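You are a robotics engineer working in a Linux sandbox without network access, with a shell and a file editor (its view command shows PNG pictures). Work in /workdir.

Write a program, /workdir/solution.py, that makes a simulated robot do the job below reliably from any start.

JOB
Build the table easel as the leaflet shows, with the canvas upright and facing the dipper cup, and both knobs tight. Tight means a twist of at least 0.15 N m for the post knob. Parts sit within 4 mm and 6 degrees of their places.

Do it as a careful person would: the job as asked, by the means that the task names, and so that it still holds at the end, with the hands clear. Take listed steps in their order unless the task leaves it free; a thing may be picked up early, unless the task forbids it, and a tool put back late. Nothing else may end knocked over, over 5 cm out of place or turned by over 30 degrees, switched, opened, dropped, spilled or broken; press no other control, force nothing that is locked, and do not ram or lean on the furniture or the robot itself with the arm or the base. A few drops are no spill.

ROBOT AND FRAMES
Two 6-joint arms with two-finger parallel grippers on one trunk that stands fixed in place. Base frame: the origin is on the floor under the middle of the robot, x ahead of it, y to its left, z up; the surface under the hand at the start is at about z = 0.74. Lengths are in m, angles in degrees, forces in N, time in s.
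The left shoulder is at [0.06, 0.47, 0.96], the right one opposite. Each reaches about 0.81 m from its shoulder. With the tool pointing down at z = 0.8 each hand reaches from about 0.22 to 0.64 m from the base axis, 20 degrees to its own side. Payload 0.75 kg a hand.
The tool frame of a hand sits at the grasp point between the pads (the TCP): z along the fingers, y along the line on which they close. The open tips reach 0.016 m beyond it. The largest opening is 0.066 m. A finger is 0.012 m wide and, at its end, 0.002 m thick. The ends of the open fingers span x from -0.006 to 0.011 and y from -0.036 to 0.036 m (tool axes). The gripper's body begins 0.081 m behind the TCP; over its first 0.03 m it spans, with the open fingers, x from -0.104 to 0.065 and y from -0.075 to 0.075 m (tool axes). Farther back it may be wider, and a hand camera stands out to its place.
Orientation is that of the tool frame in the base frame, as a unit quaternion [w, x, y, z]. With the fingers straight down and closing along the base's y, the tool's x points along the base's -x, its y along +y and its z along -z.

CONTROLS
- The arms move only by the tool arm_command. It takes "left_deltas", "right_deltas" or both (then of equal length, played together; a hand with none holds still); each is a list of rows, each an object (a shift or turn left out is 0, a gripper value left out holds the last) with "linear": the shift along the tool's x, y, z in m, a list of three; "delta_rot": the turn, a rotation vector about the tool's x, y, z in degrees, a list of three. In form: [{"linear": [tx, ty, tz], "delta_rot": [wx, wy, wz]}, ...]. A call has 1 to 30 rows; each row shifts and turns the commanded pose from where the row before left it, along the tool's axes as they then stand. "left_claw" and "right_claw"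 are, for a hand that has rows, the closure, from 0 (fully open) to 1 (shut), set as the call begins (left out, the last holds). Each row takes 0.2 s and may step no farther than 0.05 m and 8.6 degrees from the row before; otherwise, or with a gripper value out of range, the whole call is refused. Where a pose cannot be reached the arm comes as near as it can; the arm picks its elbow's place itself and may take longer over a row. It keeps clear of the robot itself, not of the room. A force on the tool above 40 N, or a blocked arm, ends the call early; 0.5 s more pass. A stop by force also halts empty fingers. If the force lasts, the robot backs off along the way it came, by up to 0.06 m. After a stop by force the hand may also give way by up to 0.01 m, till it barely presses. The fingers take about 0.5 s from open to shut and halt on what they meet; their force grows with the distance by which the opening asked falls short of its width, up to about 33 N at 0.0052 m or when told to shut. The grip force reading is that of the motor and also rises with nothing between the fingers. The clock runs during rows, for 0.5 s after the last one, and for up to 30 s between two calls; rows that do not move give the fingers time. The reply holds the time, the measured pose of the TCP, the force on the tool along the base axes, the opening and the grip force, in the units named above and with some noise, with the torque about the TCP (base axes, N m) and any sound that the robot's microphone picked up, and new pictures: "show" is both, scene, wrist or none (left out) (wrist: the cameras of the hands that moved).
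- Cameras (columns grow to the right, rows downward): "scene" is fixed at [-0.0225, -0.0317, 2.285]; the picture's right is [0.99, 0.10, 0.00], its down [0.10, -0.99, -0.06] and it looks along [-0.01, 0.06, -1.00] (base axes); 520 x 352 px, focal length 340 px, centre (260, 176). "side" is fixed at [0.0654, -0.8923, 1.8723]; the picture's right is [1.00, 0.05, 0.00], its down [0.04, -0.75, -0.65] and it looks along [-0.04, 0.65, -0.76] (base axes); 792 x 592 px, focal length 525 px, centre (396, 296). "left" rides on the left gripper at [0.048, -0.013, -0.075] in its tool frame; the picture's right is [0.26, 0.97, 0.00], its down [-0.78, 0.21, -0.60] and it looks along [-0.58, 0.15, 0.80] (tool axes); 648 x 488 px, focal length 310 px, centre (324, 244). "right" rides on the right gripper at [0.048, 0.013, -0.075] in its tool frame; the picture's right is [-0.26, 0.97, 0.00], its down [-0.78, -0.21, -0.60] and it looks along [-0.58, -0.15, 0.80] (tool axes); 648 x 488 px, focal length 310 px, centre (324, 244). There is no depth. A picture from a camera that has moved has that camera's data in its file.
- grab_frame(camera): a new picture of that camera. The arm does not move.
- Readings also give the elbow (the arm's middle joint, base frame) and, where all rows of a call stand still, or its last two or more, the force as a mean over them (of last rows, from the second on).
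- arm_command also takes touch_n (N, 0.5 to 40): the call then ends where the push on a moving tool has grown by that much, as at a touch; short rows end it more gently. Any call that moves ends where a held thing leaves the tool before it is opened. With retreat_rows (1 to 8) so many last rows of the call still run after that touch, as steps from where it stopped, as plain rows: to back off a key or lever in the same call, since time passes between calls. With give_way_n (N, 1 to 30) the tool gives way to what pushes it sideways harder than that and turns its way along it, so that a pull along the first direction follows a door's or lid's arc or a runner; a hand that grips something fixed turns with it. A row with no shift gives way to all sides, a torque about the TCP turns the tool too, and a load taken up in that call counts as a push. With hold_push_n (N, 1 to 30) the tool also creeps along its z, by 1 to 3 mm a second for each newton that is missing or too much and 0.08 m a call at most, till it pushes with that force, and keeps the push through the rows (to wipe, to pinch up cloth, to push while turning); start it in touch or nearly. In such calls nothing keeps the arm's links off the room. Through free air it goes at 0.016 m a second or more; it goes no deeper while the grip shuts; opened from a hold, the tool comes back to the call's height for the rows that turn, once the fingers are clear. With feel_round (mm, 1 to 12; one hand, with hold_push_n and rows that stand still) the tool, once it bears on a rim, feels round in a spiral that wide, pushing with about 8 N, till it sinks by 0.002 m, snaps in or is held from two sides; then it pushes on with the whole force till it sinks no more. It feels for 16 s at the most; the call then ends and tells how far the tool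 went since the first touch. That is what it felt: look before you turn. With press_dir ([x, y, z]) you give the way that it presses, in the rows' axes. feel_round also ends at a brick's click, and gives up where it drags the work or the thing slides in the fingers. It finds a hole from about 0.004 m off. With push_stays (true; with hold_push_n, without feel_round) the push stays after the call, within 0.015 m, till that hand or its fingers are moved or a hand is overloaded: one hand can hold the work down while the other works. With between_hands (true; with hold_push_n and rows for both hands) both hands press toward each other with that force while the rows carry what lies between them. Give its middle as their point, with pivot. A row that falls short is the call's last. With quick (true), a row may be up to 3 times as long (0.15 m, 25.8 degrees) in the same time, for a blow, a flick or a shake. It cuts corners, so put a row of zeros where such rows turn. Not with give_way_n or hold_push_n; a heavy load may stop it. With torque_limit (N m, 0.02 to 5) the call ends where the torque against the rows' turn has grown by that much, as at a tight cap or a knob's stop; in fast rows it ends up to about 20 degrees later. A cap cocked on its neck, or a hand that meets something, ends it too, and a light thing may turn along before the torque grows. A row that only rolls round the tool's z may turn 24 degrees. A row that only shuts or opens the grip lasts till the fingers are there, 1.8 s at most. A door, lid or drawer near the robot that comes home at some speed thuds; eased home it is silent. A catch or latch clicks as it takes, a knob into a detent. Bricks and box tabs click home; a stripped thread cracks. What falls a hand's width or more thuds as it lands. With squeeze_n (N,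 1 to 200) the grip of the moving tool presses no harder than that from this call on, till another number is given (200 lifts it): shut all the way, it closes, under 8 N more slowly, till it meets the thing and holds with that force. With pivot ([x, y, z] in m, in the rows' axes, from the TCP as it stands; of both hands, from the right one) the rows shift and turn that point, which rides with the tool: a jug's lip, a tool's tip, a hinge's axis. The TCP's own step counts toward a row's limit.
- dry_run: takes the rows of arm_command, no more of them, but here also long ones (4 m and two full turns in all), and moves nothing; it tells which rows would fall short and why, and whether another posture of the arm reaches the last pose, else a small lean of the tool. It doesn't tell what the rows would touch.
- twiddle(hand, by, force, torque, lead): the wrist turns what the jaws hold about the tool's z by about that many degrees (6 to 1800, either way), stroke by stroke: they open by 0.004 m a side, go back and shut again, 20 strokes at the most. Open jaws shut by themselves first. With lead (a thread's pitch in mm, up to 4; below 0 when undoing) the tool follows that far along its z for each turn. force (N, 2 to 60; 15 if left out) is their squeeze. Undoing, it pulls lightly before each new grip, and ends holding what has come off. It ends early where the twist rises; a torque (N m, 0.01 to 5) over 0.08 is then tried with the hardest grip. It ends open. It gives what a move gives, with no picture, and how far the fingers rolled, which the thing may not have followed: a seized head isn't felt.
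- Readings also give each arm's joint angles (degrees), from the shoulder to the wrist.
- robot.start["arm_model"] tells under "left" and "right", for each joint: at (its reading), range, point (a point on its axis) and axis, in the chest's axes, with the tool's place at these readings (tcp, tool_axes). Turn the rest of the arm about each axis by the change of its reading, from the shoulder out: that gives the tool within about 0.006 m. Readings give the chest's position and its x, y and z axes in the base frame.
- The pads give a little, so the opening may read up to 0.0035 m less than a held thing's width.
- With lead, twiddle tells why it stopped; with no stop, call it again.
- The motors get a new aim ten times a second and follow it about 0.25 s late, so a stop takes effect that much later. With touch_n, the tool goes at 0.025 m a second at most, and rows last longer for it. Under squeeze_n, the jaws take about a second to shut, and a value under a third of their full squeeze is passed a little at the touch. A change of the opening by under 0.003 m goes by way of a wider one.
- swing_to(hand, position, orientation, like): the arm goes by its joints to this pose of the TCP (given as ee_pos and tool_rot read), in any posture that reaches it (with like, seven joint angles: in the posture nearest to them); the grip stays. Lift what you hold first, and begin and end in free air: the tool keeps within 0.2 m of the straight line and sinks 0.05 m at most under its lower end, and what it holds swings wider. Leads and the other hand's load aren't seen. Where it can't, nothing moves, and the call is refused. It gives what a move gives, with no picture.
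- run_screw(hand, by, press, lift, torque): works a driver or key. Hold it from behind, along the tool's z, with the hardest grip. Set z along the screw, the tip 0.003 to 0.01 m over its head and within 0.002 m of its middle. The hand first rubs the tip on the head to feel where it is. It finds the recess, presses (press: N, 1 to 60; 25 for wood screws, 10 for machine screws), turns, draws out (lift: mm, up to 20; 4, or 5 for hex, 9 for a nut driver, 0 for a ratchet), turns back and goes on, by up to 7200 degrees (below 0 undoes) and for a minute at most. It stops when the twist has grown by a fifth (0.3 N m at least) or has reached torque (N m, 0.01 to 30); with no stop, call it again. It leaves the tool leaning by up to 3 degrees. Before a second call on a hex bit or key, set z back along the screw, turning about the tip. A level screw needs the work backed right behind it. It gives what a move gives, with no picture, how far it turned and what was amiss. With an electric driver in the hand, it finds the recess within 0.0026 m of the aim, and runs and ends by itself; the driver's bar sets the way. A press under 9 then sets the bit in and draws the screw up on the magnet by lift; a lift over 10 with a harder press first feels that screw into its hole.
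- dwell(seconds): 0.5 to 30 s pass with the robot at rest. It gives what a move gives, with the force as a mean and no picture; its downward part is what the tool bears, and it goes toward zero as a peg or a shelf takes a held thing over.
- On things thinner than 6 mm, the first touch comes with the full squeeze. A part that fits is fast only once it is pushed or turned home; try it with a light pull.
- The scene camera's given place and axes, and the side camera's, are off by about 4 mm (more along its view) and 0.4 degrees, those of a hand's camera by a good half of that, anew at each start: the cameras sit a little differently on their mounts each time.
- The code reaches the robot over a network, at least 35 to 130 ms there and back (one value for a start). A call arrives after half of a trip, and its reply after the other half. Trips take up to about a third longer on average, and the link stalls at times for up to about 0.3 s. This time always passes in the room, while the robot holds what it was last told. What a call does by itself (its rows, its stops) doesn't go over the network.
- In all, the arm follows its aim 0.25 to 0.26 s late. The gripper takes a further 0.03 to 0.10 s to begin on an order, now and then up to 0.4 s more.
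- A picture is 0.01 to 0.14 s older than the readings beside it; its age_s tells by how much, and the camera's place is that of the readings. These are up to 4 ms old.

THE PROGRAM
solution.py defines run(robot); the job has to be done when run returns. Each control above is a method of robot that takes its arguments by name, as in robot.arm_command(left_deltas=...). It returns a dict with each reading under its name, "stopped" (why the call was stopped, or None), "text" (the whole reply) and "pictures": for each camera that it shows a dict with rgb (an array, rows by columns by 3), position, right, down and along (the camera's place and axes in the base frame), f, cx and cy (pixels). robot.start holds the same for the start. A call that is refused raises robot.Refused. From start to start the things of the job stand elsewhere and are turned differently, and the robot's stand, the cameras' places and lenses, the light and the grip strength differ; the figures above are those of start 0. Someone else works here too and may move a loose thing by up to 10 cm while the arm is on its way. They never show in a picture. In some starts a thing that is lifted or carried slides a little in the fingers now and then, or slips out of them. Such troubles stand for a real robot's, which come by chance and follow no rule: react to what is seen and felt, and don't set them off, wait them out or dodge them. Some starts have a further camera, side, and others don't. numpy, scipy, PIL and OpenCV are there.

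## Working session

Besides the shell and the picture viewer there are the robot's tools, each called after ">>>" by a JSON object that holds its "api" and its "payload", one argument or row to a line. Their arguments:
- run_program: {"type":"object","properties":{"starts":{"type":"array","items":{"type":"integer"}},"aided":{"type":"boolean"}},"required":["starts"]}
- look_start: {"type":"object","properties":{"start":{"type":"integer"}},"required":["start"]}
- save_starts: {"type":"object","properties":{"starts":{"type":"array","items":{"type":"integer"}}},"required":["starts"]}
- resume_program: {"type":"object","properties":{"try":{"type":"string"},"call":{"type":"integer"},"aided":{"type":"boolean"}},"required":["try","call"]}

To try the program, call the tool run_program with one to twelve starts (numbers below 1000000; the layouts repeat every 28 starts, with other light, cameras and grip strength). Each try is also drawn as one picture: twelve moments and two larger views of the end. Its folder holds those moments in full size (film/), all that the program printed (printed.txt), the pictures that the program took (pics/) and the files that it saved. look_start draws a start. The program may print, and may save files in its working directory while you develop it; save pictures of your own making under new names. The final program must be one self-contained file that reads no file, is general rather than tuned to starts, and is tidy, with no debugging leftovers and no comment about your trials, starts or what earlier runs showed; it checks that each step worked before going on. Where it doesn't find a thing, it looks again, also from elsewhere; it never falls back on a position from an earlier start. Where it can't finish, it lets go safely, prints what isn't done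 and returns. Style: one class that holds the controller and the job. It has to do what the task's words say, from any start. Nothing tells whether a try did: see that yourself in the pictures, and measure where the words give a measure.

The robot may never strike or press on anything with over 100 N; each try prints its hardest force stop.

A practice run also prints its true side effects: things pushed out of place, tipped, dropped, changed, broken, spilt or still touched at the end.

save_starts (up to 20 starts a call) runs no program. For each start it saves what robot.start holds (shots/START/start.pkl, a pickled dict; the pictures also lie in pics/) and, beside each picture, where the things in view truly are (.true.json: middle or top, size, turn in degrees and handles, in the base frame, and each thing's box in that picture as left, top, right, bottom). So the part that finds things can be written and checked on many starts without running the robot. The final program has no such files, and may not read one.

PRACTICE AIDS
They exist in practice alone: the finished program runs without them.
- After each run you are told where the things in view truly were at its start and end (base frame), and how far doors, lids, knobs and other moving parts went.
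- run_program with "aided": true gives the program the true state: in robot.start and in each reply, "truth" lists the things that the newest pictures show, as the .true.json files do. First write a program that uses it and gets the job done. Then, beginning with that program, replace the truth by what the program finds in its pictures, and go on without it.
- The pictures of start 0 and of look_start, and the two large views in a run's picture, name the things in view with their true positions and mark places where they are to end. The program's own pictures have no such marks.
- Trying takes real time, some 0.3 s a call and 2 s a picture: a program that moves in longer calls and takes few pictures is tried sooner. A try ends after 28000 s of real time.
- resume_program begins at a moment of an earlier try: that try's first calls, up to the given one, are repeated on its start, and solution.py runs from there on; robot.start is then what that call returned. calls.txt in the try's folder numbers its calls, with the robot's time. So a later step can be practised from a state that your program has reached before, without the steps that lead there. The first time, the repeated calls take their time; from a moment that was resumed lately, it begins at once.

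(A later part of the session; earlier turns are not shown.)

```bash
cd /workdir && cat src/a_geometry.py src/b_arm.py src/c_models.py
```

```text
"""Builds the table easel with two arms, guided by the two hand cameras.

Lengths are in millimetres and angles in degrees; a pose is a 4 x 4 matrix.
"""
import itertools
from types import SimpleNamespace as Record

import cv2
import numpy as np
from scipy.linalg import block_diag
from scipy.optimize import least_squares
from scipy.spatial.transform import Rotation

TABLE = 740.0
X, Y, Z = 0, 1, 2


# ---------------------------------------------------------------- poses

def turn(axis, degrees):
    """Rotations about a coordinate axis, one for each angle given."""
    angle = np.radians(np.asarray(degrees, float))
    i, j = (axis + 1) % 3, (axis + 2) % 3
    pose = np.zeros(angle.shape + (4, 4))
    pose[..., axis, axis] = pose[..., 3, 3] = 1
    pose[..., i, i] = pose[..., j, j] = np.cos(angle)
    pose[..., j, i] = np.sin(angle)
    pose[..., i, j] = -np.sin(angle)
    return pose


def shift(x, y, z):
    offset = np.stack(np.broadcast_arrays(x, y, z), -1)
    pose = np.tile(np.eye(4), offset.shape[:-1] + (1, 1))
    pose[..., :3, 3] = offset
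    return pose


def twist(motion):
    """The pose for a shift followed by a rotation vector."""
    motion = np.array(motion, float)
    pose = shift(motion[..., 0], motion[..., 1], motion[..., 2])
    rotations = Rotation.from_rotvec(motion[..., 3:].reshape(-1, 3), degrees=True)
    pose[..., :3, :3] = rotations.as_matrix().reshape(pose.shape[:-2] + (3, 3))
    return pose


def untwist(pose):
    rotations = Rotation.from_matrix(pose[..., :3, :3].reshape(-1, 3, 3))
    vectors = rotations.as_rotvec(degrees=True).reshape(pose.shape[:-2] + (3,))
    return np.concatenate([pose[..., :3, 3], vectors], -1)


def inv(pose):
    return np.linalg.inv(pose)


def apply(pose, points):
    return points @ np.swapaxes(pose[..., :3, :3], -1, -2) + pose[..., None, :3, 3]


def norm(vectors):
    return np.linalg.norm(vectors, axis=-1)


def unit(vectors):
    return vectors / (norm(vectors)[..., None] + 1e-9)


def wrap(degrees):
    return (degrees + 180) % 360 - 180


def heading(pose):
    return np.degrees(np.arctan2(pose[..., 1, 0], pose[..., 0, 0]))


def on_table(x, y, yaw):
    return shift(x, y, TABLE) @ turn(Z, yaw)


def grid(*axes):
    """All combinations of the given values, one in each row."""
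    return np.array(list(itertools.product(*map(np.atleast_1d, axes))), float)


def span(limit, step):
    return np.arange(-(limit // step), limit // step + 1) * step


# ---------------------------------------------------------------- the arms

HANDS = ("left", "right")
SIDE = {"left": -1, "right": 1}
SHOULDER = {"left": (60, 470, 960), "right": (60, -470, 960)}
CAMERA = {"left": twist([47.6, -12.6, -74.8, -31.16, -23.97, 72.48]),
          "right": twist([47.6, 12.6, -74.8, -25.67, -33.37, 100.87])}
LOWEST = np.array([-60, -95, 24, -168, -100, -168])
HIGHEST = np.array([150, 66, 160, 168, 121, 168])
PARKED = np.array([10.0, -30, 95, 0, 100, 0])
FULL_OPENING = 66.0
PAD = (3.0, 0.0, 6.0)
STAND_ZONES = np.array([(-400, 180, -800, 800, 0, 845), (-400, 185, 350, 590, 0, 865),
                        (-400, 185, -590, -350, 0, 865), (-400, 145, 385, 555, 0, 1010),
                        (-400, 145, -555, -385, 0, 1010), (-400, 20, -80, 80, 0, 2000)])

# One finger, y counted outward from its pad: two convex pieces as its camera sees it.
FINGER_OUTLINE = (
    np.array([(-2, 0, 16), (8, 0, 16), (8, 2, 16), (-14, 2, -60), (18, 24, -32), (-10, 60, -60)]),
    np.array([(4, 2, -30), (24, 27, -40), (28, 26, -49), (0, 3, -60), (0, 60, -60)]))
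# Balls (x, y, z, radius) that fill a finger, and the rest of the right hand.
FINGER_BALLS = np.array([
    (0, 2, 14, 2), (6, 2, 14, 2), (0, 3, 7, 4), (7, 3, 7, 4), (-1, 5, -3, 6), (8, 5, -3, 6),
    (-1, 8, -15, 8), (10, 8, -15, 8), (-2, 13, -30, 12), (14, 13, -30, 12),
    (-8, 16, -48, 15), (17, 16, -44, 15)], float)
HAND_BALLS = np.vstack([
    grid((-8, 8), span(60, 15), -81, 17),
    grid((50, 60), 13, (-77, -88), 9), [(32, 13, -85, 7)],
    [(x, y, z, 11) for x, z in ((-99, -113), (-103, -120), (-85, -120), (-74, -129), (-55, -126))
     for y in (-11, 0, 11)],
    [(-14, 0, -112, 30), (-5, 0, -145, 32), (0, 0, -175, 36), (0, 0, -205, 42)]])


def links(hand, joints):
    """Poses of the upper arm, the forearm and the tool."""
    side, q = SIDE[hand], np.moveaxis(np.asarray(joints, float), -1, 0)
    upper = shift(*SHOULDER[hand]) @ turn(Z, side * q[0]) @ turn(Y, q[1])
    fore = upper @ shift(60, 0, 300) @ turn(Y, q[2] - 90)
    wrist = fore @ shift(300, 0, 0) @ turn(X, side * q[3]) @ turn(Y, q[4]) @ turn(X, side * q[5])
    return upper, fore, wrist @ shift(200, 0, 0) @ turn(Y, 90)


def tool_pose(hand, joints):
    return links(hand, joints)[2]


def joint_angles(hand, tool, bend):
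    """Joints for tool poses, with the wrist bent up (-1) or down (+1); NaN out of reach."""
    side, upper, fore = SIDE[hand], np.hypot(60, 300), 300.0
    wrist = tool[..., :3, 3] - 200 * tool[..., :3, 2] - SHOULDER[hand]
    cosine = (norm(wrist) ** 2 - upper ** 2 - fore ** 2) / (2 * upper * fore)
    elbow = np.arccos(np.where(abs(cosine) <= 1, cosine, np.nan))
    crank = np.arctan2(60, 300)
    swivel = np.degrees(np.arctan2(wrist[..., 1], wrist[..., 0]))
    q2 = np.degrees(np.arctan2(norm(wrist[..., :2]), wrist[..., 2]) - crank
                    - np.arctan2(fore * np.sin(elbow), upper + fore * np.cos(elbow)))
    q3 = np.degrees(elbow + crank)
    m = turn(Y, 90 - q2 - q3) @ turn(Z, -swivel) @ tool @ turn(Y, -90)
    q4 = np.degrees(np.arctan2(bend * m[..., 1, 0], -bend * m[..., 2, 0]))
    q5 = np.degrees(np.arccos(np.clip(m[..., 0, 0], -1, 1))) * bend
    q6 = np.degrees(np.arctan2(bend * m[..., 0, 1], bend * m[..., 0, 2]))
    return np.stack([side * swivel, q2, q3, side * q4, q5, side * q6], -1)


def slack(joints):
    """Degrees left to the nearest joint limit or to a straight wrist; below 0 if unusable."""
    room = np.minimum(joints - LOWEST, HIGHEST - joints).min(-1)
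    return np.nan_to_num(np.minimum(room, abs(joints[..., 4]) - 14), nan=-1.0)


def lag(hand, joints, way):
    """How far the soft joints come to rest from their aim after turning the given way."""
    upper, fore, tool = links(hand, joints)
    shoulder, elbow, wrist = upper[:3, 3], fore[:3, 3], tool[:3, 3] - 200 * tool[:3, 2]
    roll = SIDE[hand] * np.array([fore[:3, 0], tool[:3, 2]])
    pitch = (fore @ turn(X, SIDE[hand] * joints[3]))[:3, 1]
    axes = np.array([(0, 0, 1), upper[:3, 1], upper[:3, 1], roll[0], pitch, roll[1]])
    pivots = np.array([shoulder, shoulder, elbow, wrist, wrist, wrist])
    weights = ((2, 7.8, 0.3 * shoulder + 0.7 * elbow), (3, 7.4, 0.45 * elbow + 0.55 * wrist),
               (6, 6.4, wrist + tool[:3, :3] @ (-12, 0, 75)))
    load = np.zeros(6)
    for bearers, newtons, centre in weights:
        load[:bearers] += (np.cross(centre - pivots, (0, 0, -newtons / 1000)) * axes).sum(1)[:bearers]
    sag = (0, .15, .15, 0, -.1, 0) + load * (0, .148, .087, 1.1, .9, 2)
    friction = (.14, .2, .05, .24, .24, .2) + abs(load) * (0, .094, .148, .2, 0, 0)
    return sag - way * friction


def hand_balls(hand, opening):
    finger = FINGER_BALLS + (0, opening / 2, 0, 0)
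    return np.vstack([finger, finger * (1, -1, 1, 1), HAND_BALLS * (1, SIDE[hand], 1, 1)])


def moved_balls(pose, balls):
    centres = apply(pose, balls[:, :3])
    return np.concatenate([centres, np.broadcast_to(balls[:, 3:], centres.shape[:-1] + (1,))], -1)




def stand_gap(hand, joints, opening):
    """How far the hand stays out of the zones that the robot keeps clear round its own stand."""
    side = opening / 2
    corners = np.vstack([
        grid((-6, 11), (-side - 3, side + 3), 16, 0), grid((-20, 26), (-side - 25, side + 25), -45, 0),
        grid((-20, 20), span(75, 75), -81, 0), hand_balls(hand, opening)[-21:]])
    points = apply(tool_pose(hand, joints), corners[:, :3])[..., None, :]
    beyond = np.maximum(STAND_ZONES[:, 0::2] - points, points - STAND_ZONES[:, 1::2])
    return (beyond.max(-1).min(-1) - corners[:, 3]).min(-1)
# ---------------------------------------------------------------- shapes of the things
# A box is (x0, x1, y0, y1, z0, z1). An edge is (start, end, facing, bulge): it shows only from the
# side that it faces, and with a bulge it is the outline of a cylinder round the line given.

def edge(start, end, facing=(0, 0, 0), bulge=0):
    return [(start, end, facing, bulge)]


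def rim(box, z):
    corners = [(box[0], box[2], z), (box[1], box[2], z), (box[1], box[3], z), (box[0], box[3], z)]
    return sum((edge(corners[i - 1], corners[i]) for i in range(4)), [])


def uprights(box):
    return sum((edge((x, y, box[4]), (x, y, box[5])) for x in box[:2] for y in box[2:4]), [])


def wireframe(box):
    return rim(box, box[4]) + rim(box, box[5]) + uprights(box)


def ring(x, y, z, radius, facing=0):
    """A level circle; facing 1 or -1 keeps only its near or its far half."""
    angles = np.linspace(0, 2 * np.pi, 21)
    rays = np.c_[np.cos(angles), np.sin(angles), 0 * angles]
    points = (x, y, z) + radius * 1.004 * rays
    return sum((edge(points[i], points[i + 1], facing * (rays[i] + rays[i + 1]))
                for i in range(20)), [])


def flanks(radius, z0, z1):
    return sum((edge((0, 0, z0), (0, 0, z1), bulge=side * radius) for side in (-1, 1)), [])


def block(half_x, half_y, z0, z1, x=0, y=0):
    return (x - half_x, x + half_x, y - half_y, y + half_y, z0, z1)


def carve(box, pockets):
    """The boxes that are left of a box with the pockets cut out."""
    pieces = [list(box)]
    for pocket in pockets:
        rest = []
        for piece in pieces:
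            if any(pocket[i] >= piece[i + 1] or pocket[i + 1] <= piece[i] for i in (0, 2, 4)):
                rest.append(piece)
                continue
            for i in range(6):
                if (pocket[i] - piece[i]) * (-1) ** i > 0:
                    rest.append(piece[:i ^ 1] + [pocket[i]] + piece[(i ^ 1) + 1:])
                    piece[i] = pocket[i]
        pieces = rest
    return pieces


def shape(edges, bounds, solids=None, spacing=3.0, **traits):
    """A model: points along its edges, boxes that bound it and boxes that block the view."""
    rows = []
    for start, end, facing, bulge in edges:
        line = np.subtract(end, start)
        count = max(1, int(norm(line) / spacing))
        weight = min(1.0, (6 / count) ** 0.8)
        rows += [[*(start + line * (i + 1) / (count + 1)), *unit(line), *facing, bulge, weight]
                 for i in range(count)]
    rows, bounds = np.array(rows), np.array(bounds, float)
    balls = []
    for low, high in zip(bounds[:, 0::2], bounds[:, 1::2]):
        radius = min(high - low) / 2
        cells = [np.linspace(a + radius, b - radius, int(np.ceil((b - a) / radius / 1.6 - 0.3)))
                 for a, b in zip(low, high)]
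        balls.append(grid(*cells, radius))
    low, high = bounds[:, 0::2].min(0), bounds[:, 1::2].max(0)
    return Record(points=rows[:, :3], along=rows[:, 3:6], facing=rows[:, 6:9], bulge=rows[:, 9],
                  weight=rows[:, 10], bounds=bounds, balls=np.vstack(balls),
                  solids=bounds if solids is None else np.array(solids, float),
                  middle=(low + high) / 2, size=high - low, **traits)


def carved(body, pockets, **traits):
    edges = wireframe(body)
    for pocket in pockets:
        edges += wireframe(pocket)
    open_ended = [pocket[:4] + (pocket[4] or -1, pocket[5] + 1) for pocket in pockets]
    return shape(edges, [body], carve(body, open_ended), **traits)


POSTS_AT = (-80, 80)
POST_LINE = 22.0
PLATE, BLOCK_TOP = 20.3, 37.7
WOOD_LENGTH, POST_LENGTH = 186.0, 210.0
RECESS_AT = -44.0


def foot_shape():
    boxes = [block(109.9, 74.9, 5, PLATE)]
    boxes += [block(17.7, 29.6, PLATE, BLOCK_TOP, x, POST_LINE) for x in POSTS_AT]
    edges = sum(map(wireframe, boxes), []) + ring(0, RECESS_AT, PLATE, 20.3)
    for x in POSTS_AT:
        edges += rim(block(7.3, 7.3, 0, 0, x, POST_LINE), BLOCK_TOP)
    return shape(edges, boxes, spacing=4.0, period=360)


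def post_shape():
    wood, stud = block(7, 7, 0, WOOD_LENGTH), block(3, 3, WOOD_LENGTH, POST_LENGTH)
    shaft, ends = block(7, 7, 2, WOOD_LENGTH - 3.3), block(5.6, 5.6, 0, WOOD_LENGTH)
    edges = wireframe(shaft) + rim(ends, 0) + rim(ends, WOOD_LENGTH)
    return shape(edges + flanks(2.85, WOOD_LENGTH, POST_LENGTH - 3), [wood, stud], [shaft, ends],
                 spacing=2.0, period=90)


def rail_shape():
    body = block(100, 12, 0, 12)
    return shape(wireframe(body) + ring(-80, 0, 12, 3.6) + ring(80, 0, 12, 3.6), [body], period=180)


def round_shape(bore, *drums):
    """Cylinders (radius, z0, z1), the widest first and with a bore in its top."""
    radius, _, height = drums[0]
    edges = ring(0, 0, height, radius) + ring(0, 0, height, bore)
    cores = []
    for r, z0, z1 in drums:
        edges += ring(0, 0, z0, r, 1) + flanks(r, z0, z1)
        cores += [block(r * a, r * b, z0, z1) for a, b in ((.95, .26), (.7, .7), (.26, .95))]
    bounds = [block(radius * a, radius * b, 0, height) for a, b in ((1, .4), (.75, .75), (.4, 1))]
    return shape(edges, bounds, cores, period=15)


def holes(y, height):
    return [block(7.5, 7.5, 0, height, x, y) for x in POSTS_AT]


SHAPES = {
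    "foot": foot_shape(),
    "post": post_shape(),
    "collar": carved(block(13, 13, 0, 26), [block(7.7, 7.7, 0, 26)], spacing=2.0, period=90),
    "ledge": carved(block(100, 24, 0, 16), holes(10, 16) + [
        block(61, 9, 11.5, 16, y=10), block(90, 6, 12, 16, y=-12)], period=360),
    "canvas": carved(block(60, 8, 0, 90), [], period=360),
    "clamp": carved(block(100, 14, 0, 16), holes(0, 16), period=180),
    "rail": rail_shape(),
    "knob": round_shape(3.45, (12.75, 4.7, 16), (8, 0, 4.7)),
    "cup": round_shape(17.5, (19, 0, 28)),
    "holder": carved(block(60, 40, 0, 26), [], period=180),
    "rest": carved(block(50, 30, 0, 16), [], period=180),
}


def obstacle(pose, *boxes):
    boxes = np.array(boxes, float)
    low, high = boxes[:, 0::2].min(0), boxes[:, 1::2].max(0)
    return Record(pose=pose, shape=Record(bounds=boxes, middle=(low + high) / 2, size=high - low))


TABLE_TOP = obstacle(np.eye(4), (-400, 1500, -1500, 1500, 0, TABLE))
PLATFORM = obstacle(np.eye(4), (-400, 168, -800, 800, 0, 830))


def gaps(balls, things):
    """For each set of balls, the least distance to the things, up to 40."""
    least = np.full(balls.shape[:-2], 40.0)
    for thing in things:
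        local = apply(inv(thing.pose), balls[..., :3])
        outside = norm(np.maximum(abs(local - thing.shape.middle) - thing.shape.size / 2, 0))
        near = outside - balls[..., 3] < 40
        if near.any():
            distance = np.full(near.shape, 40.0)
            boxes, points = thing.shape.bounds, local[near][:, None]
            beyond = np.maximum(boxes[:, 0::2] - points, points - boxes[:, 1::2])
            distance[near] = norm(np.maximum(beyond, 0)).min(1) - balls[near][:, 3]
            least = np.minimum(least, distance.min(-1))
    return least
```

```bash
cd /workdir && cat src/d_vision.py src/e_control.py
```

```text
# ---------------------------------------------------------------- seeing

# How firmly a camera or a thing is held: the inverse of its play along and about its own axes.
STEADY, ADRIFT, UNKNOWN, ON_TABLE, ON_SITE, MOUNTED, BETWEEN_PADS = (
    np.diag(1 / np.array(play)) for play in (
        (.25, .25, .25, .07, .07, .07), (2, 2, 2, .4, .4, .4), (30, 30, 30, 8, 8, 8),
        (8, 8, .7, .2, .2, 8), (3, 3, 1.5, .4, .4, 1.5), (.4, .4, .5, .4, .4, 1.5),
        (2, .7, 2, .6, 2, .6)))


def project(view, points):
    """Pixels of points given in the camera's frame."""
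    return points[..., :2] / np.maximum(points[..., 2:], 5) * view.focal + view.centre


def finger_free(view, mount, opening):
    """The pixels that the hand's own fingers leave free."""
    covered = np.zeros(view.image.shape[:2], np.uint8)
    for piece, side in itertools.product(FINGER_OUTLINE, (-1, 1)):
        pixels = project(view, apply(inv(mount), (piece + (0, opening / 2, 0)) * (1, side, 1)))
        cv2.fillConvexPoly(covered, cv2.convexHull(pixels.round().astype(np.int32)), 1)
    return cv2.dilate(covered, np.ones((13, 13), np.uint8)) == 0


def blocked(points, eye, things, balls):
    """Which points are hidden from the eye by the things or by the balls."""
    hidden = np.zeros(len(points), bool)
    for thing in things:
        frame, boxes = inv(thing.pose), thing.shape.solids
        local = apply(frame, points)[:, None]
        ray = apply(frame, eye[None]) - local + 1e-9
        a, b = (boxes[:, 0::2] + 0.03 - local) / ray, (boxes[:, 1::2] - 0.03 - local) / ray
        enter, leave = np.minimum(a, b).max(2), np.maximum(a, b).min(2)
        hidden |= ((leave > np.maximum(enter, 0)) & (enter < 1)).any(1)
    if len(balls):
        rays, centres = points - eye, balls[:, :3] - eye
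        depth = np.clip(unit(rays) @ centres.T, 0, norm(rays)[:, None])
        miss = norm(centres) ** 2 - 2 * depth * (unit(rays) @ centres.T) + depth ** 2
        hidden |= (miss < (balls[:, 3] + 2) ** 2).any(1)
    return hidden


def outline(view, thing, scene):
    """The thing's edge points that the view should show, with their pixels and normals there."""
    model, relative = thing.shape, inv(view.pose) @ thing.pose
    sight = inv(relative)[:3, 3] - model.points
    points = model.points + model.bulge[:, None] * unit(np.cross(model.along, sight))
    seen = apply(relative, points)
    pixels = project(view, seen)
    height, width = view.free.shape
    shown = ((seen[:, 2] > 20) & (pixels > 4).all(1) & (pixels < (width - 5, height - 5)).all(1)
             & ((model.facing * sight).sum(1) >= 0))
    shown[shown] = view.free[tuple(pixels[shown].round().astype(int).T[::-1])]
    screens = [thing] + [other for other in scene if other is not thing]
    shown[shown] = ~blocked(apply(thing.pose, points[shown]), view.pose[:3, 3], screens, view.balls)
    ahead = project(view, apply(relative, points + model.along)) - pixels
    shown &= norm(ahead) > 0.1
    return Record(points=points[shown], along=model.along[shown], pixels=pixels[shown],
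                  weight=(model.weight * np.minimum(norm(ahead), 1))[shown],
                  normals=unit(ahead[shown, ::-1] * (-1, 1)))


def seek_edges(view, pixels, normals, reach):
    """Offsets along the normals to the best edge within reach, and the edges' contrast."""
    steps = np.arange(-reach - 1, reach + 1.01, 0.5)
    colours = 0
    for aside in (-1.5, 0, 1.5):
        spots = (pixels + aside * normals[:, ::-1] * (1, -1))[:, None]
        spots = (spots + steps[:, None] * normals[:, None]).astype(np.float32)
        colours = colours + cv2.remap(view.image, spots, None, cv2.INTER_LINEAR,
                                      borderMode=cv2.BORDER_REPLICATE)
    slope = norm(colours[:, 2:] - colours[:, :-2]) / 1.73 / (colours.mean((1, 2))[:, None] + 75)
    before, here, after, steps = slope[:, :-2], slope[:, 1:-1], slope[:, 2:], steps[2:-2]
    merit = ((here >= before) & (here > after)) * np.minimum(here, 0.15 + 0.1 * here)
    best = np.arange(len(pixels)), (merit * np.exp(-0.8 * (steps / reach) ** 2)).argmax(1)
    curve = np.minimum(before[best] - 2 * here[best] + after[best], -1e-6)
    return steps[best[1]] + 0.25 * np.clip((before[best] - after[best]) / curve, -1, 1), merit[best]


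def edge_maps(image):
    """Edge strength from 0 to 1, for each of twelve directions of the edge's normal."""
    light = np.log(image + 25)
    gx, gy = (cv2.Sobel(light, cv2.CV_32F, *order) / 8 for order in ((1, 0), (0, 1)))
    xx, xy, yy = (gx * gx).sum(2), (gx * gy).sum(2), (gy * gy).sum(2)
    strength = np.clip(np.sqrt(xx + yy) / 0.1, 0, 1)
    direction = np.arctan2(2 * xy, xx - yy)
    return [strength * np.clip(4 * np.cos(direction - k * np.pi / 6) - 2.6, 0, 1)
            for k in range(12)]


def spread(image, pixels):
    return cv2.GaussianBlur(cv2.dilate(image, np.ones((pixels, pixels), np.uint8)), (0, 0), 1.0)


def direction_bin(along):
    return np.round(np.arctan2(along[..., 0], -along[..., 1]) * 12 / np.pi).astype(int) % 12


def hunt(views, things, frame, motions, scene):
    """Of these small motions in the given frame, the one that lays the things best on the
    pictures' edges."""
    moves = frame @ twist(motions) @ inv(frame)
    merit = -0.05 * norm(motions)
    for view, thing in itertools.product(views, things):
        seen = outline(view, thing, scene)
        if view.maps is None:
            view.maps = np.array([spread(m * view.free, 3) for m in edge_maps(view.image)])
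        stride = len(seen.points) // 150 + 1
        points, along = seen.points[::stride], seen.along[::stride]
        relative = (inv(view.pose) @ moves @ thing.pose).astype(np.float32)
        pixels = project(view, apply(relative, points))
        ahead = project(view, apply(relative, points + along)) - pixels
        at = np.clip(pixels.round().astype(int), 0, np.array(view.free.shape[::-1]) - 1)
        merit += view.maps[direction_bin(ahead), at[..., 1], at[..., 0]] @ seen.weight[::stride] * stride
    return moves[merit.argmax()]


def carried_over(pose):
    """The matrix that turns a small motion of a frame into that of another frame at this pose."""
    back = pose[:3, :3].T
    lever = np.radians(back @ np.cross(pose[:3, 3], np.eye(3)))
    return np.block([[back, lever], [0 * back, back]])


def fit(views, loose, scene, reaches=(5, 4, 3, 2, 2), view_holds=None):
    """Lays the things' edges on the pictures. `loose` pairs each thing with how firmly it is held:
    to its seat if the foot comes first, else to its present pose.
    Sets each thing's `support`, the share of its edges that were found, and
    `doubt`, the covariance of its pose."""
    items = [thing for thing, _ in loose] + list(views)
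    firm = block_diag(*(hold for _, hold in loose), *(view_holds or [STEADY] * len(views)))
    seated = [i for i, (thing, _) in enumerate(loose)
              if thing.seat is not None and items[0].kind == "foot"]
    expected = np.array([item.pose for item in items])
    for reach in reaches:
        marks = []
        for i, j in itertools.product(range(len(loose)), range(len(loose), len(items))):
            seen = outline(items[j], items[i], scene)
            if len(seen.points):
                offsets, contrast = seek_edges(items[j], seen.pixels, seen.normals, reach)
                seen.pixels += offsets[:, None] * seen.normals
                seen.clear = np.clip(contrast / 0.07, 0, 1) ** 2
                marks.append((i, j, seen))
        for _ in range(3):
            ties = np.eye(len(firm))
            for i in seated:
                expected[i] = items[0].pose @ items[i].seat
                ties[6 * i:6 * i + 6, :6] = -carried_over(items[i].seat)
            strain = untwist(inv(expected) @ np.array([item.pose for item in items])).ravel()
            ties = firm @ ties
            normal, pull = ties.T @ ties, -ties.T @ firm @ strain
            for i, j, seen in marks:
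                view, relative = items[j], inv(items[j].pose) @ items[i].pose
                points = apply(relative, seen.points)
                seen.error = ((seen.pixels - project(view, points)) * seen.normals).sum(1)
                slant = (seen.normals * points[:, :2]).sum(1) / points[:, 2]
                push = np.c_[seen.normals, -slant] * view.focal / points[:, 2:]
                local = push @ relative[:3, :3]
                rates = np.c_[local, np.radians(np.cross(seen.points, local)),
                              -push, -np.radians(np.cross(points, push))]
                weight = seen.weight * seen.clear / (1 + (seen.error / (0.3 * reach)) ** 2)
                at = np.r_[6 * i:6 * i + 6, 6 * j:6 * j + 6]
                normal[np.ix_(at, at)] += rates.T @ (rates * weight[:, None])
                pull[at] += rates.T @ (weight * seen.error)
            for item, step in zip(items, np.linalg.solve(normal, pull).reshape(-1, 6)):
                item.pose = item.pose @ twist(step)
    doubt = inv(normal)
    for i, (thing, _) in enumerate(loose):
        own = [seen for k, _, seen in marks if k == i]
        thing.shown = sum(seen.weight.sum() for seen in own)
        found = sum(seen.weight @ (seen.clear * (abs(seen.error) < 1.2)) for seen in own)
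        thing.support = found / (thing.shown + 2)
        thing.doubt = doubt[6 * i:6 * i + 6, 6 * i:6 * i + 6]
# ---------------------------------------------------------------- the easel

SITE = on_table(340, 0, -90)
LIFT = 45.0
SOCKET_FLOOR, COLLAR_TOP = 10.0, BLOCK_TOP + 26
WOOD_TOP, STUD_TOP = SOCKET_FLOOR + WOOD_LENGTH, SOCKET_FLOOR + POST_LENGTH
GROOVE_FLOOR, RECESS_FLOOR = COLLAR_TOP + 11.5, 12.0


def new_step(kind, x, y, z, mouth, peak):
    """A part's seat on the foot, the level where it enters its fit and the level to pass over."""
    return Record(kind=kind, seat=shift(x, y, z), entry=mouth - z, rise=peak + 15 - z, part=None)


def leaflet_steps():
    return [
        *(new_step("post", x, POST_LINE, SOCKET_FLOOR, BLOCK_TOP, 48) for x in POSTS_AT[::-1]),
        *(new_step("collar", x, POST_LINE, BLOCK_TOP, WOOD_TOP, STUD_TOP) for x in POSTS_AT),
        new_step("ledge", 0, POST_LINE - 10, COLLAR_TOP, WOOD_TOP, STUD_TOP),
        new_step("canvas", 0, POST_LINE, GROOVE_FLOOR, COLLAR_TOP + 16, STUD_TOP),
        new_step("clamp", 0, POST_LINE, GROOVE_FLOOR + 86, WOOD_TOP, STUD_TOP),
        new_step("rail", 0, POST_LINE, WOOD_TOP, STUD_TOP, STUD_TOP + 5),
        *(new_step("knob", x, POST_LINE, WOOD_TOP + 12, STUD_TOP, STUD_TOP + 5) for x in POSTS_AT),
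        new_step("cup", 0, RECESS_AT, RECESS_FLOOR, PLATE, 40)]


def make_grips(points, yaws, tilts, best_tilt, width):
    """Tool poses in a thing's frame. A tilt above 0 lowers the side with the hand's camera."""
    index, yaw, tilt = grid(range(len(points)), yaws, tilts).T
    place = shift(*np.array(points, float)[index.astype(int)].T)
    return Record(tool=place @ turn(Z, yaw) @ turn(Y, 180 - tilt) @ inv(shift(*PAD)),
                  cost=0.4 * abs(tilt - best_tilt) + 2 * index, width=width,
                  opening=min(width + 16, FULL_OPENING))


TWO_WAYS, FOUR_WAYS, ALL_WAYS = (0, 180), range(0, 360, 90), range(0, 360, 15)
GRIPS = {
    "foot": make_grips([(x, y, 32) for y in (22, 10, 34) for x in POSTS_AT], (90, 270),
                       span(40, 10), 0, 36),
    "post": make_grips([(0, 0, 60), (0, 0, 75)], FOUR_WAYS, range(45, 86, 5), 55, 14),
    "collar": make_grips([(0, 0, 15)], FOUR_WAYS, range(-60, 71, 2), 50, 26),
    "ledge": make_grips([(x, 0, 13.5) for x in (0, 5, -5)], TWO_WAYS, span(50, 2), 18, 48),
    "canvas": make_grips([(0, 0, 78)], TWO_WAYS, span(50, 5), 15, 16),
    "clamp": make_grips([(0, 0, 13.5)], TWO_WAYS, span(50, 5), 15, 28),
    "rail": make_grips([(0, 0, 13.5)], TWO_WAYS, span(50, 5), 15, 24),
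    "knob": make_grips([(0, 0, 15)], ALL_WAYS, span(50, 10), 0, 26),
    "cup": make_grips([(0, 0, 22)], ALL_WAYS, span(50, 10), 0, 38),
}
SCREWING = make_grips([(-PAD[0], 0, 14)], (0,), (0,), 0, 26)
SCREWING.tool, SCREWING.cost = turn(Z, ALL_WAYS) @ SCREWING.tool, np.zeros(len(ALL_WAYS))

# Expected size of each arm's errors: joint zeros, camera mount, place of the shoulder.
TUNE_SPREAD = np.array([1.5, 1.5, 1.5, 3, 3, 2, 1.5, 1.5, 1.5, .2, .2, .2, 4, 4, 4, .7, .7, .7])


def new_thing(kind, pose):
    return Record(kind=kind, shape=SHAPES[kind], pose=pose, seat=None, support=0.0)


def tuned_base(hand, tune):
    return shift(*SHOULDER[hand]) @ twist(tune[12:]) @ inv(shift(*SHOULDER[hand]))


def tuned_tool(hand, tune, joints):
    return tuned_base(hand, tune) @ tool_pose(hand, joints + tune[:6])


def tuned_mount(hand, tune):
    return CAMERA[hand] @ twist(tune[6:12])


def way_out(tool, rise):
    """Where the empty hand comes from and goes back to: along its fingers if it leans far."""
    return np.where(tool[..., 2:3, 2:3] > -0.75, tool @ shift(0, 0, -60), shift(0, 0, rise) @ tool)


def cheapest(moves):
    return min(filter(None, moves), key=lambda move: move.cost, default=None)


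def without(things, *unwanted):
    return [thing for thing in things if all(thing is not other for other in unwanted)]


# ---------------------------------------------------------------- controller and job

class EaselBuilder:
    def __init__(self, robot):
        self.robot = robot
        self.arms = {hand: Record(hand=hand, tune=np.zeros(18), bias=0, load=None) for hand in HANDS}
        self.things = []
        self.foot = None
        self.steps = leaflet_steps()
        self.sightings = []
        self.random = np.random.default_rng(0)
        self.read(robot.start)
        for arm in self.arms.values():
            arm.aim = arm.target = arm.joints
            arm.way = np.zeros(6)

    # ------------------------------------------------------------ state of the arms

    def read(self, reply):
        for hand, arm in self.arms.items():
            w, x, y, z = reply[hand + "_tool_rot"]
            tool = shift(*np.multiply(reply[hand + "_ee_pos"], 1000))
            tool[:3, :3] = Rotation.from_quat([x, y, z, w]).as_matrix()
            rounded = np.delete(reply[hand + "_joint angles"], 2)
            exact = joint_angles(hand, tool, np.copysign(1, rounded[4]))
            arm.joints = exact if abs(exact - rounded).max() < 1.5 else rounded
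            arm.opening = reply[hand + "_gripper_width"] * 1000
            if arm.load:
                arm.load.pose = self.tool(arm) @ arm.hold
        return reply

    def other(self, arm):
        return self.arms[HANDS[arm.hand == "left"]]

    def tool(self, arm, joints=None):
        return tuned_tool(arm.hand, arm.tune, arm.joints if joints is None else joints)

    def solve(self, arm, tool, bend=None):
        bend = np.sign(arm.joints[4]) if bend is None else bend
        tool = inv(tuned_base(arm.hand, arm.tune)) @ tool
        return joint_angles(arm.hand, tool, bend) - arm.tune[:6]

    def body(self, arm, joints=None, opening=None):
        """Balls that fill the hand and the arm."""
        joints = arm.joints if joints is None else joints
        base = tuned_base(arm.hand, arm.tune)
        upper, fore, tool = (base @ link for link in links(arm.hand, joints + arm.tune[:6]))
        return np.concatenate([
            moved_balls(tool, hand_balls(arm.hand, arm.opening if opening is None else opening)),
            moved_balls(fore, grid(range(0, 300, 40), 0, 0, 40)),
            moved_balls(upper, grid(0, 0, range(100, 301, 50), 45))], -2)

    def clearance(self, arm, joints, opening=None, ignore=(), partner=None):
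        """The least gap round the arm and its load, for each row of joint angles."""
        opening = arm.opening if opening is None else opening
        balls = self.body(arm, joints, opening)
        if arm.load and without([arm.load], *ignore):
            load = moved_balls(self.tool(arm, joints) @ arm.hold, arm.load.shape.balls)
            balls = np.concatenate([balls, load], -2)
        things = without(self.things, arm.load, *ignore) + [TABLE_TOP, PLATFORM]
        partner = self.body(self.other(arm)) if partner is None else partner
        apart = norm(balls[..., ::2, None, :3] - partner[::2, :3]) - balls[..., ::2, 3:]
        return np.min([gaps(balls, things), (apart - partner[::2, 3]).min((-1, -2)) - 20,
                       stand_gap(arm.hand, joints, opening)], axis=0)

    # ------------------------------------------------------------ moving

    def way_is_free(self, arm, stops, margin):
        if slack(np.array(stops[1:])).min() < 0 or (arm.load and np.ptp(np.sign(stops)[:, 4])):
            return False
        for fineness in (0.1, 1):
            for a, b in zip(stops, stops[1:]):
                count = int(abs(b - a) @ (.7, .7, .6, .3, .3, .15) * fineness) + 3
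                if self.clearance(arm, np.linspace(a, b, count)).min() < margin:
                    return False
        return True

    def routes(self, arm, goal):
        """Free ways to the goal, each as the joint angles to pass through."""
        ends = np.array([arm.joints, goal])
        room = self.clearance(arm, ends).min()
        margin = min(15, 0.8 * room - 0.5)
        if self.way_is_free(arm, ends, margin):
            yield [goal]
        for attempt in range(600):
            noise = self.random.normal(0, 1, (2, 6)) * (1, .6, 1, 1, 1, 1) - (0, 1.5, 0, 0, 0, 0)
            stops = np.clip(ends + noise * (2 + attempt / 20), LOWEST, HIGHEST)
            if self.way_is_free(arm, [arm.joints, *stops, goal], margin):
                yield [*stops, goal]

    def swing(self, arm, goal):
        """Takes the arm through free air to the given joint angles."""
        for _ in range(5):
            if abs(arm.joints - goal).max() < 1.5:
                return
            stops = next(self.routes(arm, goal), None)
            if stops is None:
                break
            try:
                for stop in stops:
                    legs = int(abs((stop - arm.joints) / (35, 25, 35, 70, 60, 100)).max()) + 1
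                    for joints in np.linspace(arm.joints, stop, legs + 1)[1:]:
                        if abs(joints[4]) > 12:
                            self.swing_leg(arm, joints)
            except self.robot.Refused:
                continue
        raise RuntimeError(f"the {arm.hand} arm found no free way")

    def swing_leg(self, arm, joints):
        way = np.tanh((joints - arm.joints) / 0.3)
        aim = joints - lag(arm.hand, joints, way)
        tool = tool_pose(arm.hand, aim)
        x, y, z, w = Rotation.from_matrix(tool[:3, :3]).as_quat().tolist()
        reply = self.robot.swing_to(hand=arm.hand, position=(tool[:3, 3] / 1000).tolist(),
                                    orientation=[w, x, y, z], like=np.insert(aim, 2, 0).tolist())
        arm.aim, arm.target, arm.way, arm.bias = aim, joints, way, 0
        self.take_note(arm, reply)

    def steer(self, arm, aims, **options):
        """Sends the arm's aim through the given joint angles, one row for each."""
        tools = tool_pose(arm.hand, np.vstack([arm.aim, aims]))
        rows = [{"linear": (step[:3] / 1000).tolist(), "delta_rot": step[3:].tolist()}
                for step in untwist(inv(tools[:-1]) @ tools[1:])]
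        for first in range(0, len(rows), 30):
            part = {arm.hand + "_deltas": rows[first:first + 30]}
            arm.aim = aims[first:first + 30][-1]
            reply = self.take_note(arm, self.robot.arm_command(**part, **options))
            if reply["stopped"]:
                break
        return reply

    def take_note(self, arm, reply):
        """Takes in the reply to a move. Raises LookupError if the load has left the fingers."""
        self.read(reply)
        if reply["stopped"]:
            arm.aim, arm.target = arm.joints - lag(arm.hand, arm.joints, 0) - arm.bias, arm.joints
        if arm.load and arm.opening < GRIPS[arm.load.kind].width / 2:
            lost, arm.load = arm.load, None
            raise LookupError(f"the {lost.kind} slipped out of the fingers")
        return reply

    def follow(self, arm, path, **options):
        """Takes the joints along a path, aiming off to allow for their sag and friction."""
        aims = []
        for joints in path:
            arm.way, arm.target = np.clip(arm.way + (joints - arm.target) / 0.06, -1, 1), joints
            aims.append(joints - lag(arm.hand, joints, arm.way) - arm.bias)
        return self.steer(arm, np.array(aims), **options)

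    def glide(self, arm, goal, pace=10.0, **options):
        """Moves the tool in a straight line, by `pace` millimetres a row."""
        start = self.tool(arm, arm.target)
        motion = untwist(inv(start) @ goal)
        count = int(max(norm(motion[:3]) / pace, norm(motion[3:]) / (0.4 * pace))) + 1
        path = self.solve(arm, start @ twist(np.linspace(0, 1, count + 1)[1:, None] * motion))
        if np.isnan(path).any():
            raise RuntimeError(f"the {arm.hand} arm cannot reach that far")
        return self.follow(arm, path, **options)

    def settle(self, arm, goal, points=((0, 0, 0),), tolerance=0.6):
        """Brings points of the tool exactly to their places for the goal. Each try backs off a
        little and comes down again, so that friction acts alike, and allows for the last miss."""
        target = self.solve(arm, goal)
        above = self.solve(arm, shift(0, 0, 5) @ goal) - target
        if np.isnan(above).any():
            raise RuntimeError(f"the {arm.hand} arm cannot reach that far")
        back = target + above + np.where(above < 0, -0.15, 0.15)
        for gain in (1, .7, .6, .5, .5, .5, .5):
            self.follow(arm, [back, back, (back + target) / 2, target])
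            miss = apply(self.tool(arm), np.array(points)) - apply(goal, np.array(points))
            if norm(miss * (1, 1, 0.5)).max() < tolerance:
                break
            arm.bias = np.clip(arm.bias + gain * (arm.joints - target), -1, 1)

    def roll(self, arm, degrees, pace=23.0, **options):
        """Turns the hand about its own axis, clockwise as seen along the fingers."""
        change = np.array([0, 0, 0, 0, 0, SIDE[arm.hand] * degrees])
        steps = np.linspace(0, 1, int(abs(degrees) / pace) + 2)[1:, None]
        arm.target = arm.target + change
        return self.steer(arm, arm.aim + steps * change, **options)

    def set_jaws(self, arm, opening, squeeze=200):
        claw = {arm.hand + "_claw": float(np.clip(1 - opening / FULL_OPENING, 0, 1))}
        self.steer(arm, np.array([arm.aim] * 5), squeeze_n=squeeze, **claw)

    # ------------------------------------------------------------ looking

    def look(self, *arms):
        """New views from the cameras of these arms."""
        rows = {arm.hand + "_deltas": [{}] for arm in arms}
        reply = self.read(self.robot.arm_command(**rows, show="wrist"))
        return [self.make_view(arm, reply["pictures"][arm.hand]) for arm in arms]

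    def make_view(self, arm, picture):
        mount = tuned_mount(arm.hand, arm.tune)
        view = Record(hand=arm.hand, joints=arm.joints, pose=self.tool(arm) @ mount, maps=None,
                      focal=picture["f"], centre=np.array([picture["cx"], picture["cy"]]) - 0.5,
                      image=cv2.GaussianBlur(picture["rgb"].astype(np.float32), (0, 0), 0.7),
                      balls=self.body(self.other(arm)))
        view.free = finger_free(view, mount, arm.opening)
        return view

    def viewpoints(self, arm, target, distances, slopes):
        """Joint angles that show the target in the half of the picture that the fingers leave
        free, with the place of the camera for each."""
        bearing, slope, roll, distance = grid(range(0, 360, 15), slopes, range(0, 360, 15),
                                              distances).T
        cameras = (shift(*target) @ turn(Z, bearing) @ turn(Y, 90 + slope) @ turn(Z, roll)
                   @ shift(0, 0, -distance) @ turn(X, -15))
        tools = cameras @ inv(tuned_mount(arm.hand, arm.tune))
        joints = np.vstack([self.solve(arm, tools, bend) for bend in (1, -1)])
        usable = (slack(joints) > 6) & (joints[:, 2] > 35)
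        return joints[usable], np.vstack([cameras[:, :3, 3]] * 2)[usable]

    def go_and_see(self, arm, points, distances, slopes, across=(0, 0, 0), partner=None):
        """Brings the camera to a near place with a free line of sight to the points, if possible
        one that crosses the given direction."""
        middle = points.mean(0)
        joints, eyes = self.viewpoints(arm, middle, distances, slopes)
        cost = (abs(joints - arm.joints) @ (.2, .2, .2, .1, .1, .05) + 0.2 * norm(eyes - middle)
                + 80 * abs(unit((eyes - middle) * (1, 1, 0)) @ across))
        partner = self.body(self.other(arm)) if partner is None else partner
        best = np.inf, None
        for i in np.argsort(cost)[:1500]:
            if cost[i] < best[0]:
                price = cost[i] + 150 * blocked(points, eyes[i], self.things, partner).mean()
                if price < best[0] and self.clearance(arm, joints[i], partner=partner) > 25:
                    best = price, joints[i]
        if best[1] is not None:
            self.swing(arm, best[1])
        return best[1] is not None

    def note_foot(self, views):
        """Keeps where each view shows the foot, as a measure of the arms' errors."""
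        group = self.sightings[-1].group + 1 if self.sightings else 0
        pose = on_table(*self.foot.pose[:2, 3], heading(self.foot.pose))
        for view in views:
            self.set_easel(self.foot.pose)
            loose = [(self.foot, UNKNOWN)] + [(part, MOUNTED * 2) for part in self.mounted()]
            before = self.foot.pose
            fit([view], loose, self.things, (3, 2, 2))
            if self.foot.support > 0.5 and self.foot.shown > 30:
                self.sightings.append(Record(
                    hand=view.hand, joints=view.joints, group=group, foot=pose,
                    seen=inv(view.pose) @ self.foot.pose,
                    trust=np.linalg.cholesky(inv(self.foot.doubt)).T))
            self.set_easel(before)

    def calibrate(self):
        """Finds the errors of both arms from all sightings of the foot."""
        groups, member = np.unique([s.group for s in self.sightings], return_inverse=True)
        feet = np.array([s.foot for s in self.sightings])
        unseen = inv(np.array([s.seen for s in self.sightings]))
        joints, trust, hands = (np.array([getattr(s, key) for s in self.sightings])
                                for key in ("joints", "trust", "hand"))

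        def misfit(values):
            x, y, yaw = values[36:].reshape(-1, 3)[member].T
            cameras = np.empty_like(feet)
            for hand, tune in zip(HANDS, values[:36].reshape(2, 18)):
                own = hands == hand
                cameras[own] = tuned_tool(hand, tune, joints[own]) @ tuned_mount(hand, tune)
            errors = untwist(unseen @ inv(cameras) @ feet @ shift(x, y, 0) @ turn(Z, yaw))
            errors = (trust @ errors[..., None])[..., 0]
            errors /= (1 + norm(errors)[:, None] ** 2 / 16) ** 0.3
            return np.r_[errors.ravel(), values[:36] / np.tile(TUNE_SPREAD, 2), values[36:] / 50]

        start = np.r_[np.ravel([arm.tune for arm in self.arms.values()]), np.zeros(3 * len(groups))]
        result = least_squares(misfit, start, method="lm", ftol=1e-4)
        for arm, tune in zip(self.arms.values(), result.x[:36].reshape(2, 18)):
            arm.tune = tune
        x, y, yaw = result.x[-3:]
        self.set_easel(feet[-1] @ shift(x, y, 0) @ turn(Z, yaw))
        return norm(result.fun[:6 * len(feet)].reshape(-1, 6))
```

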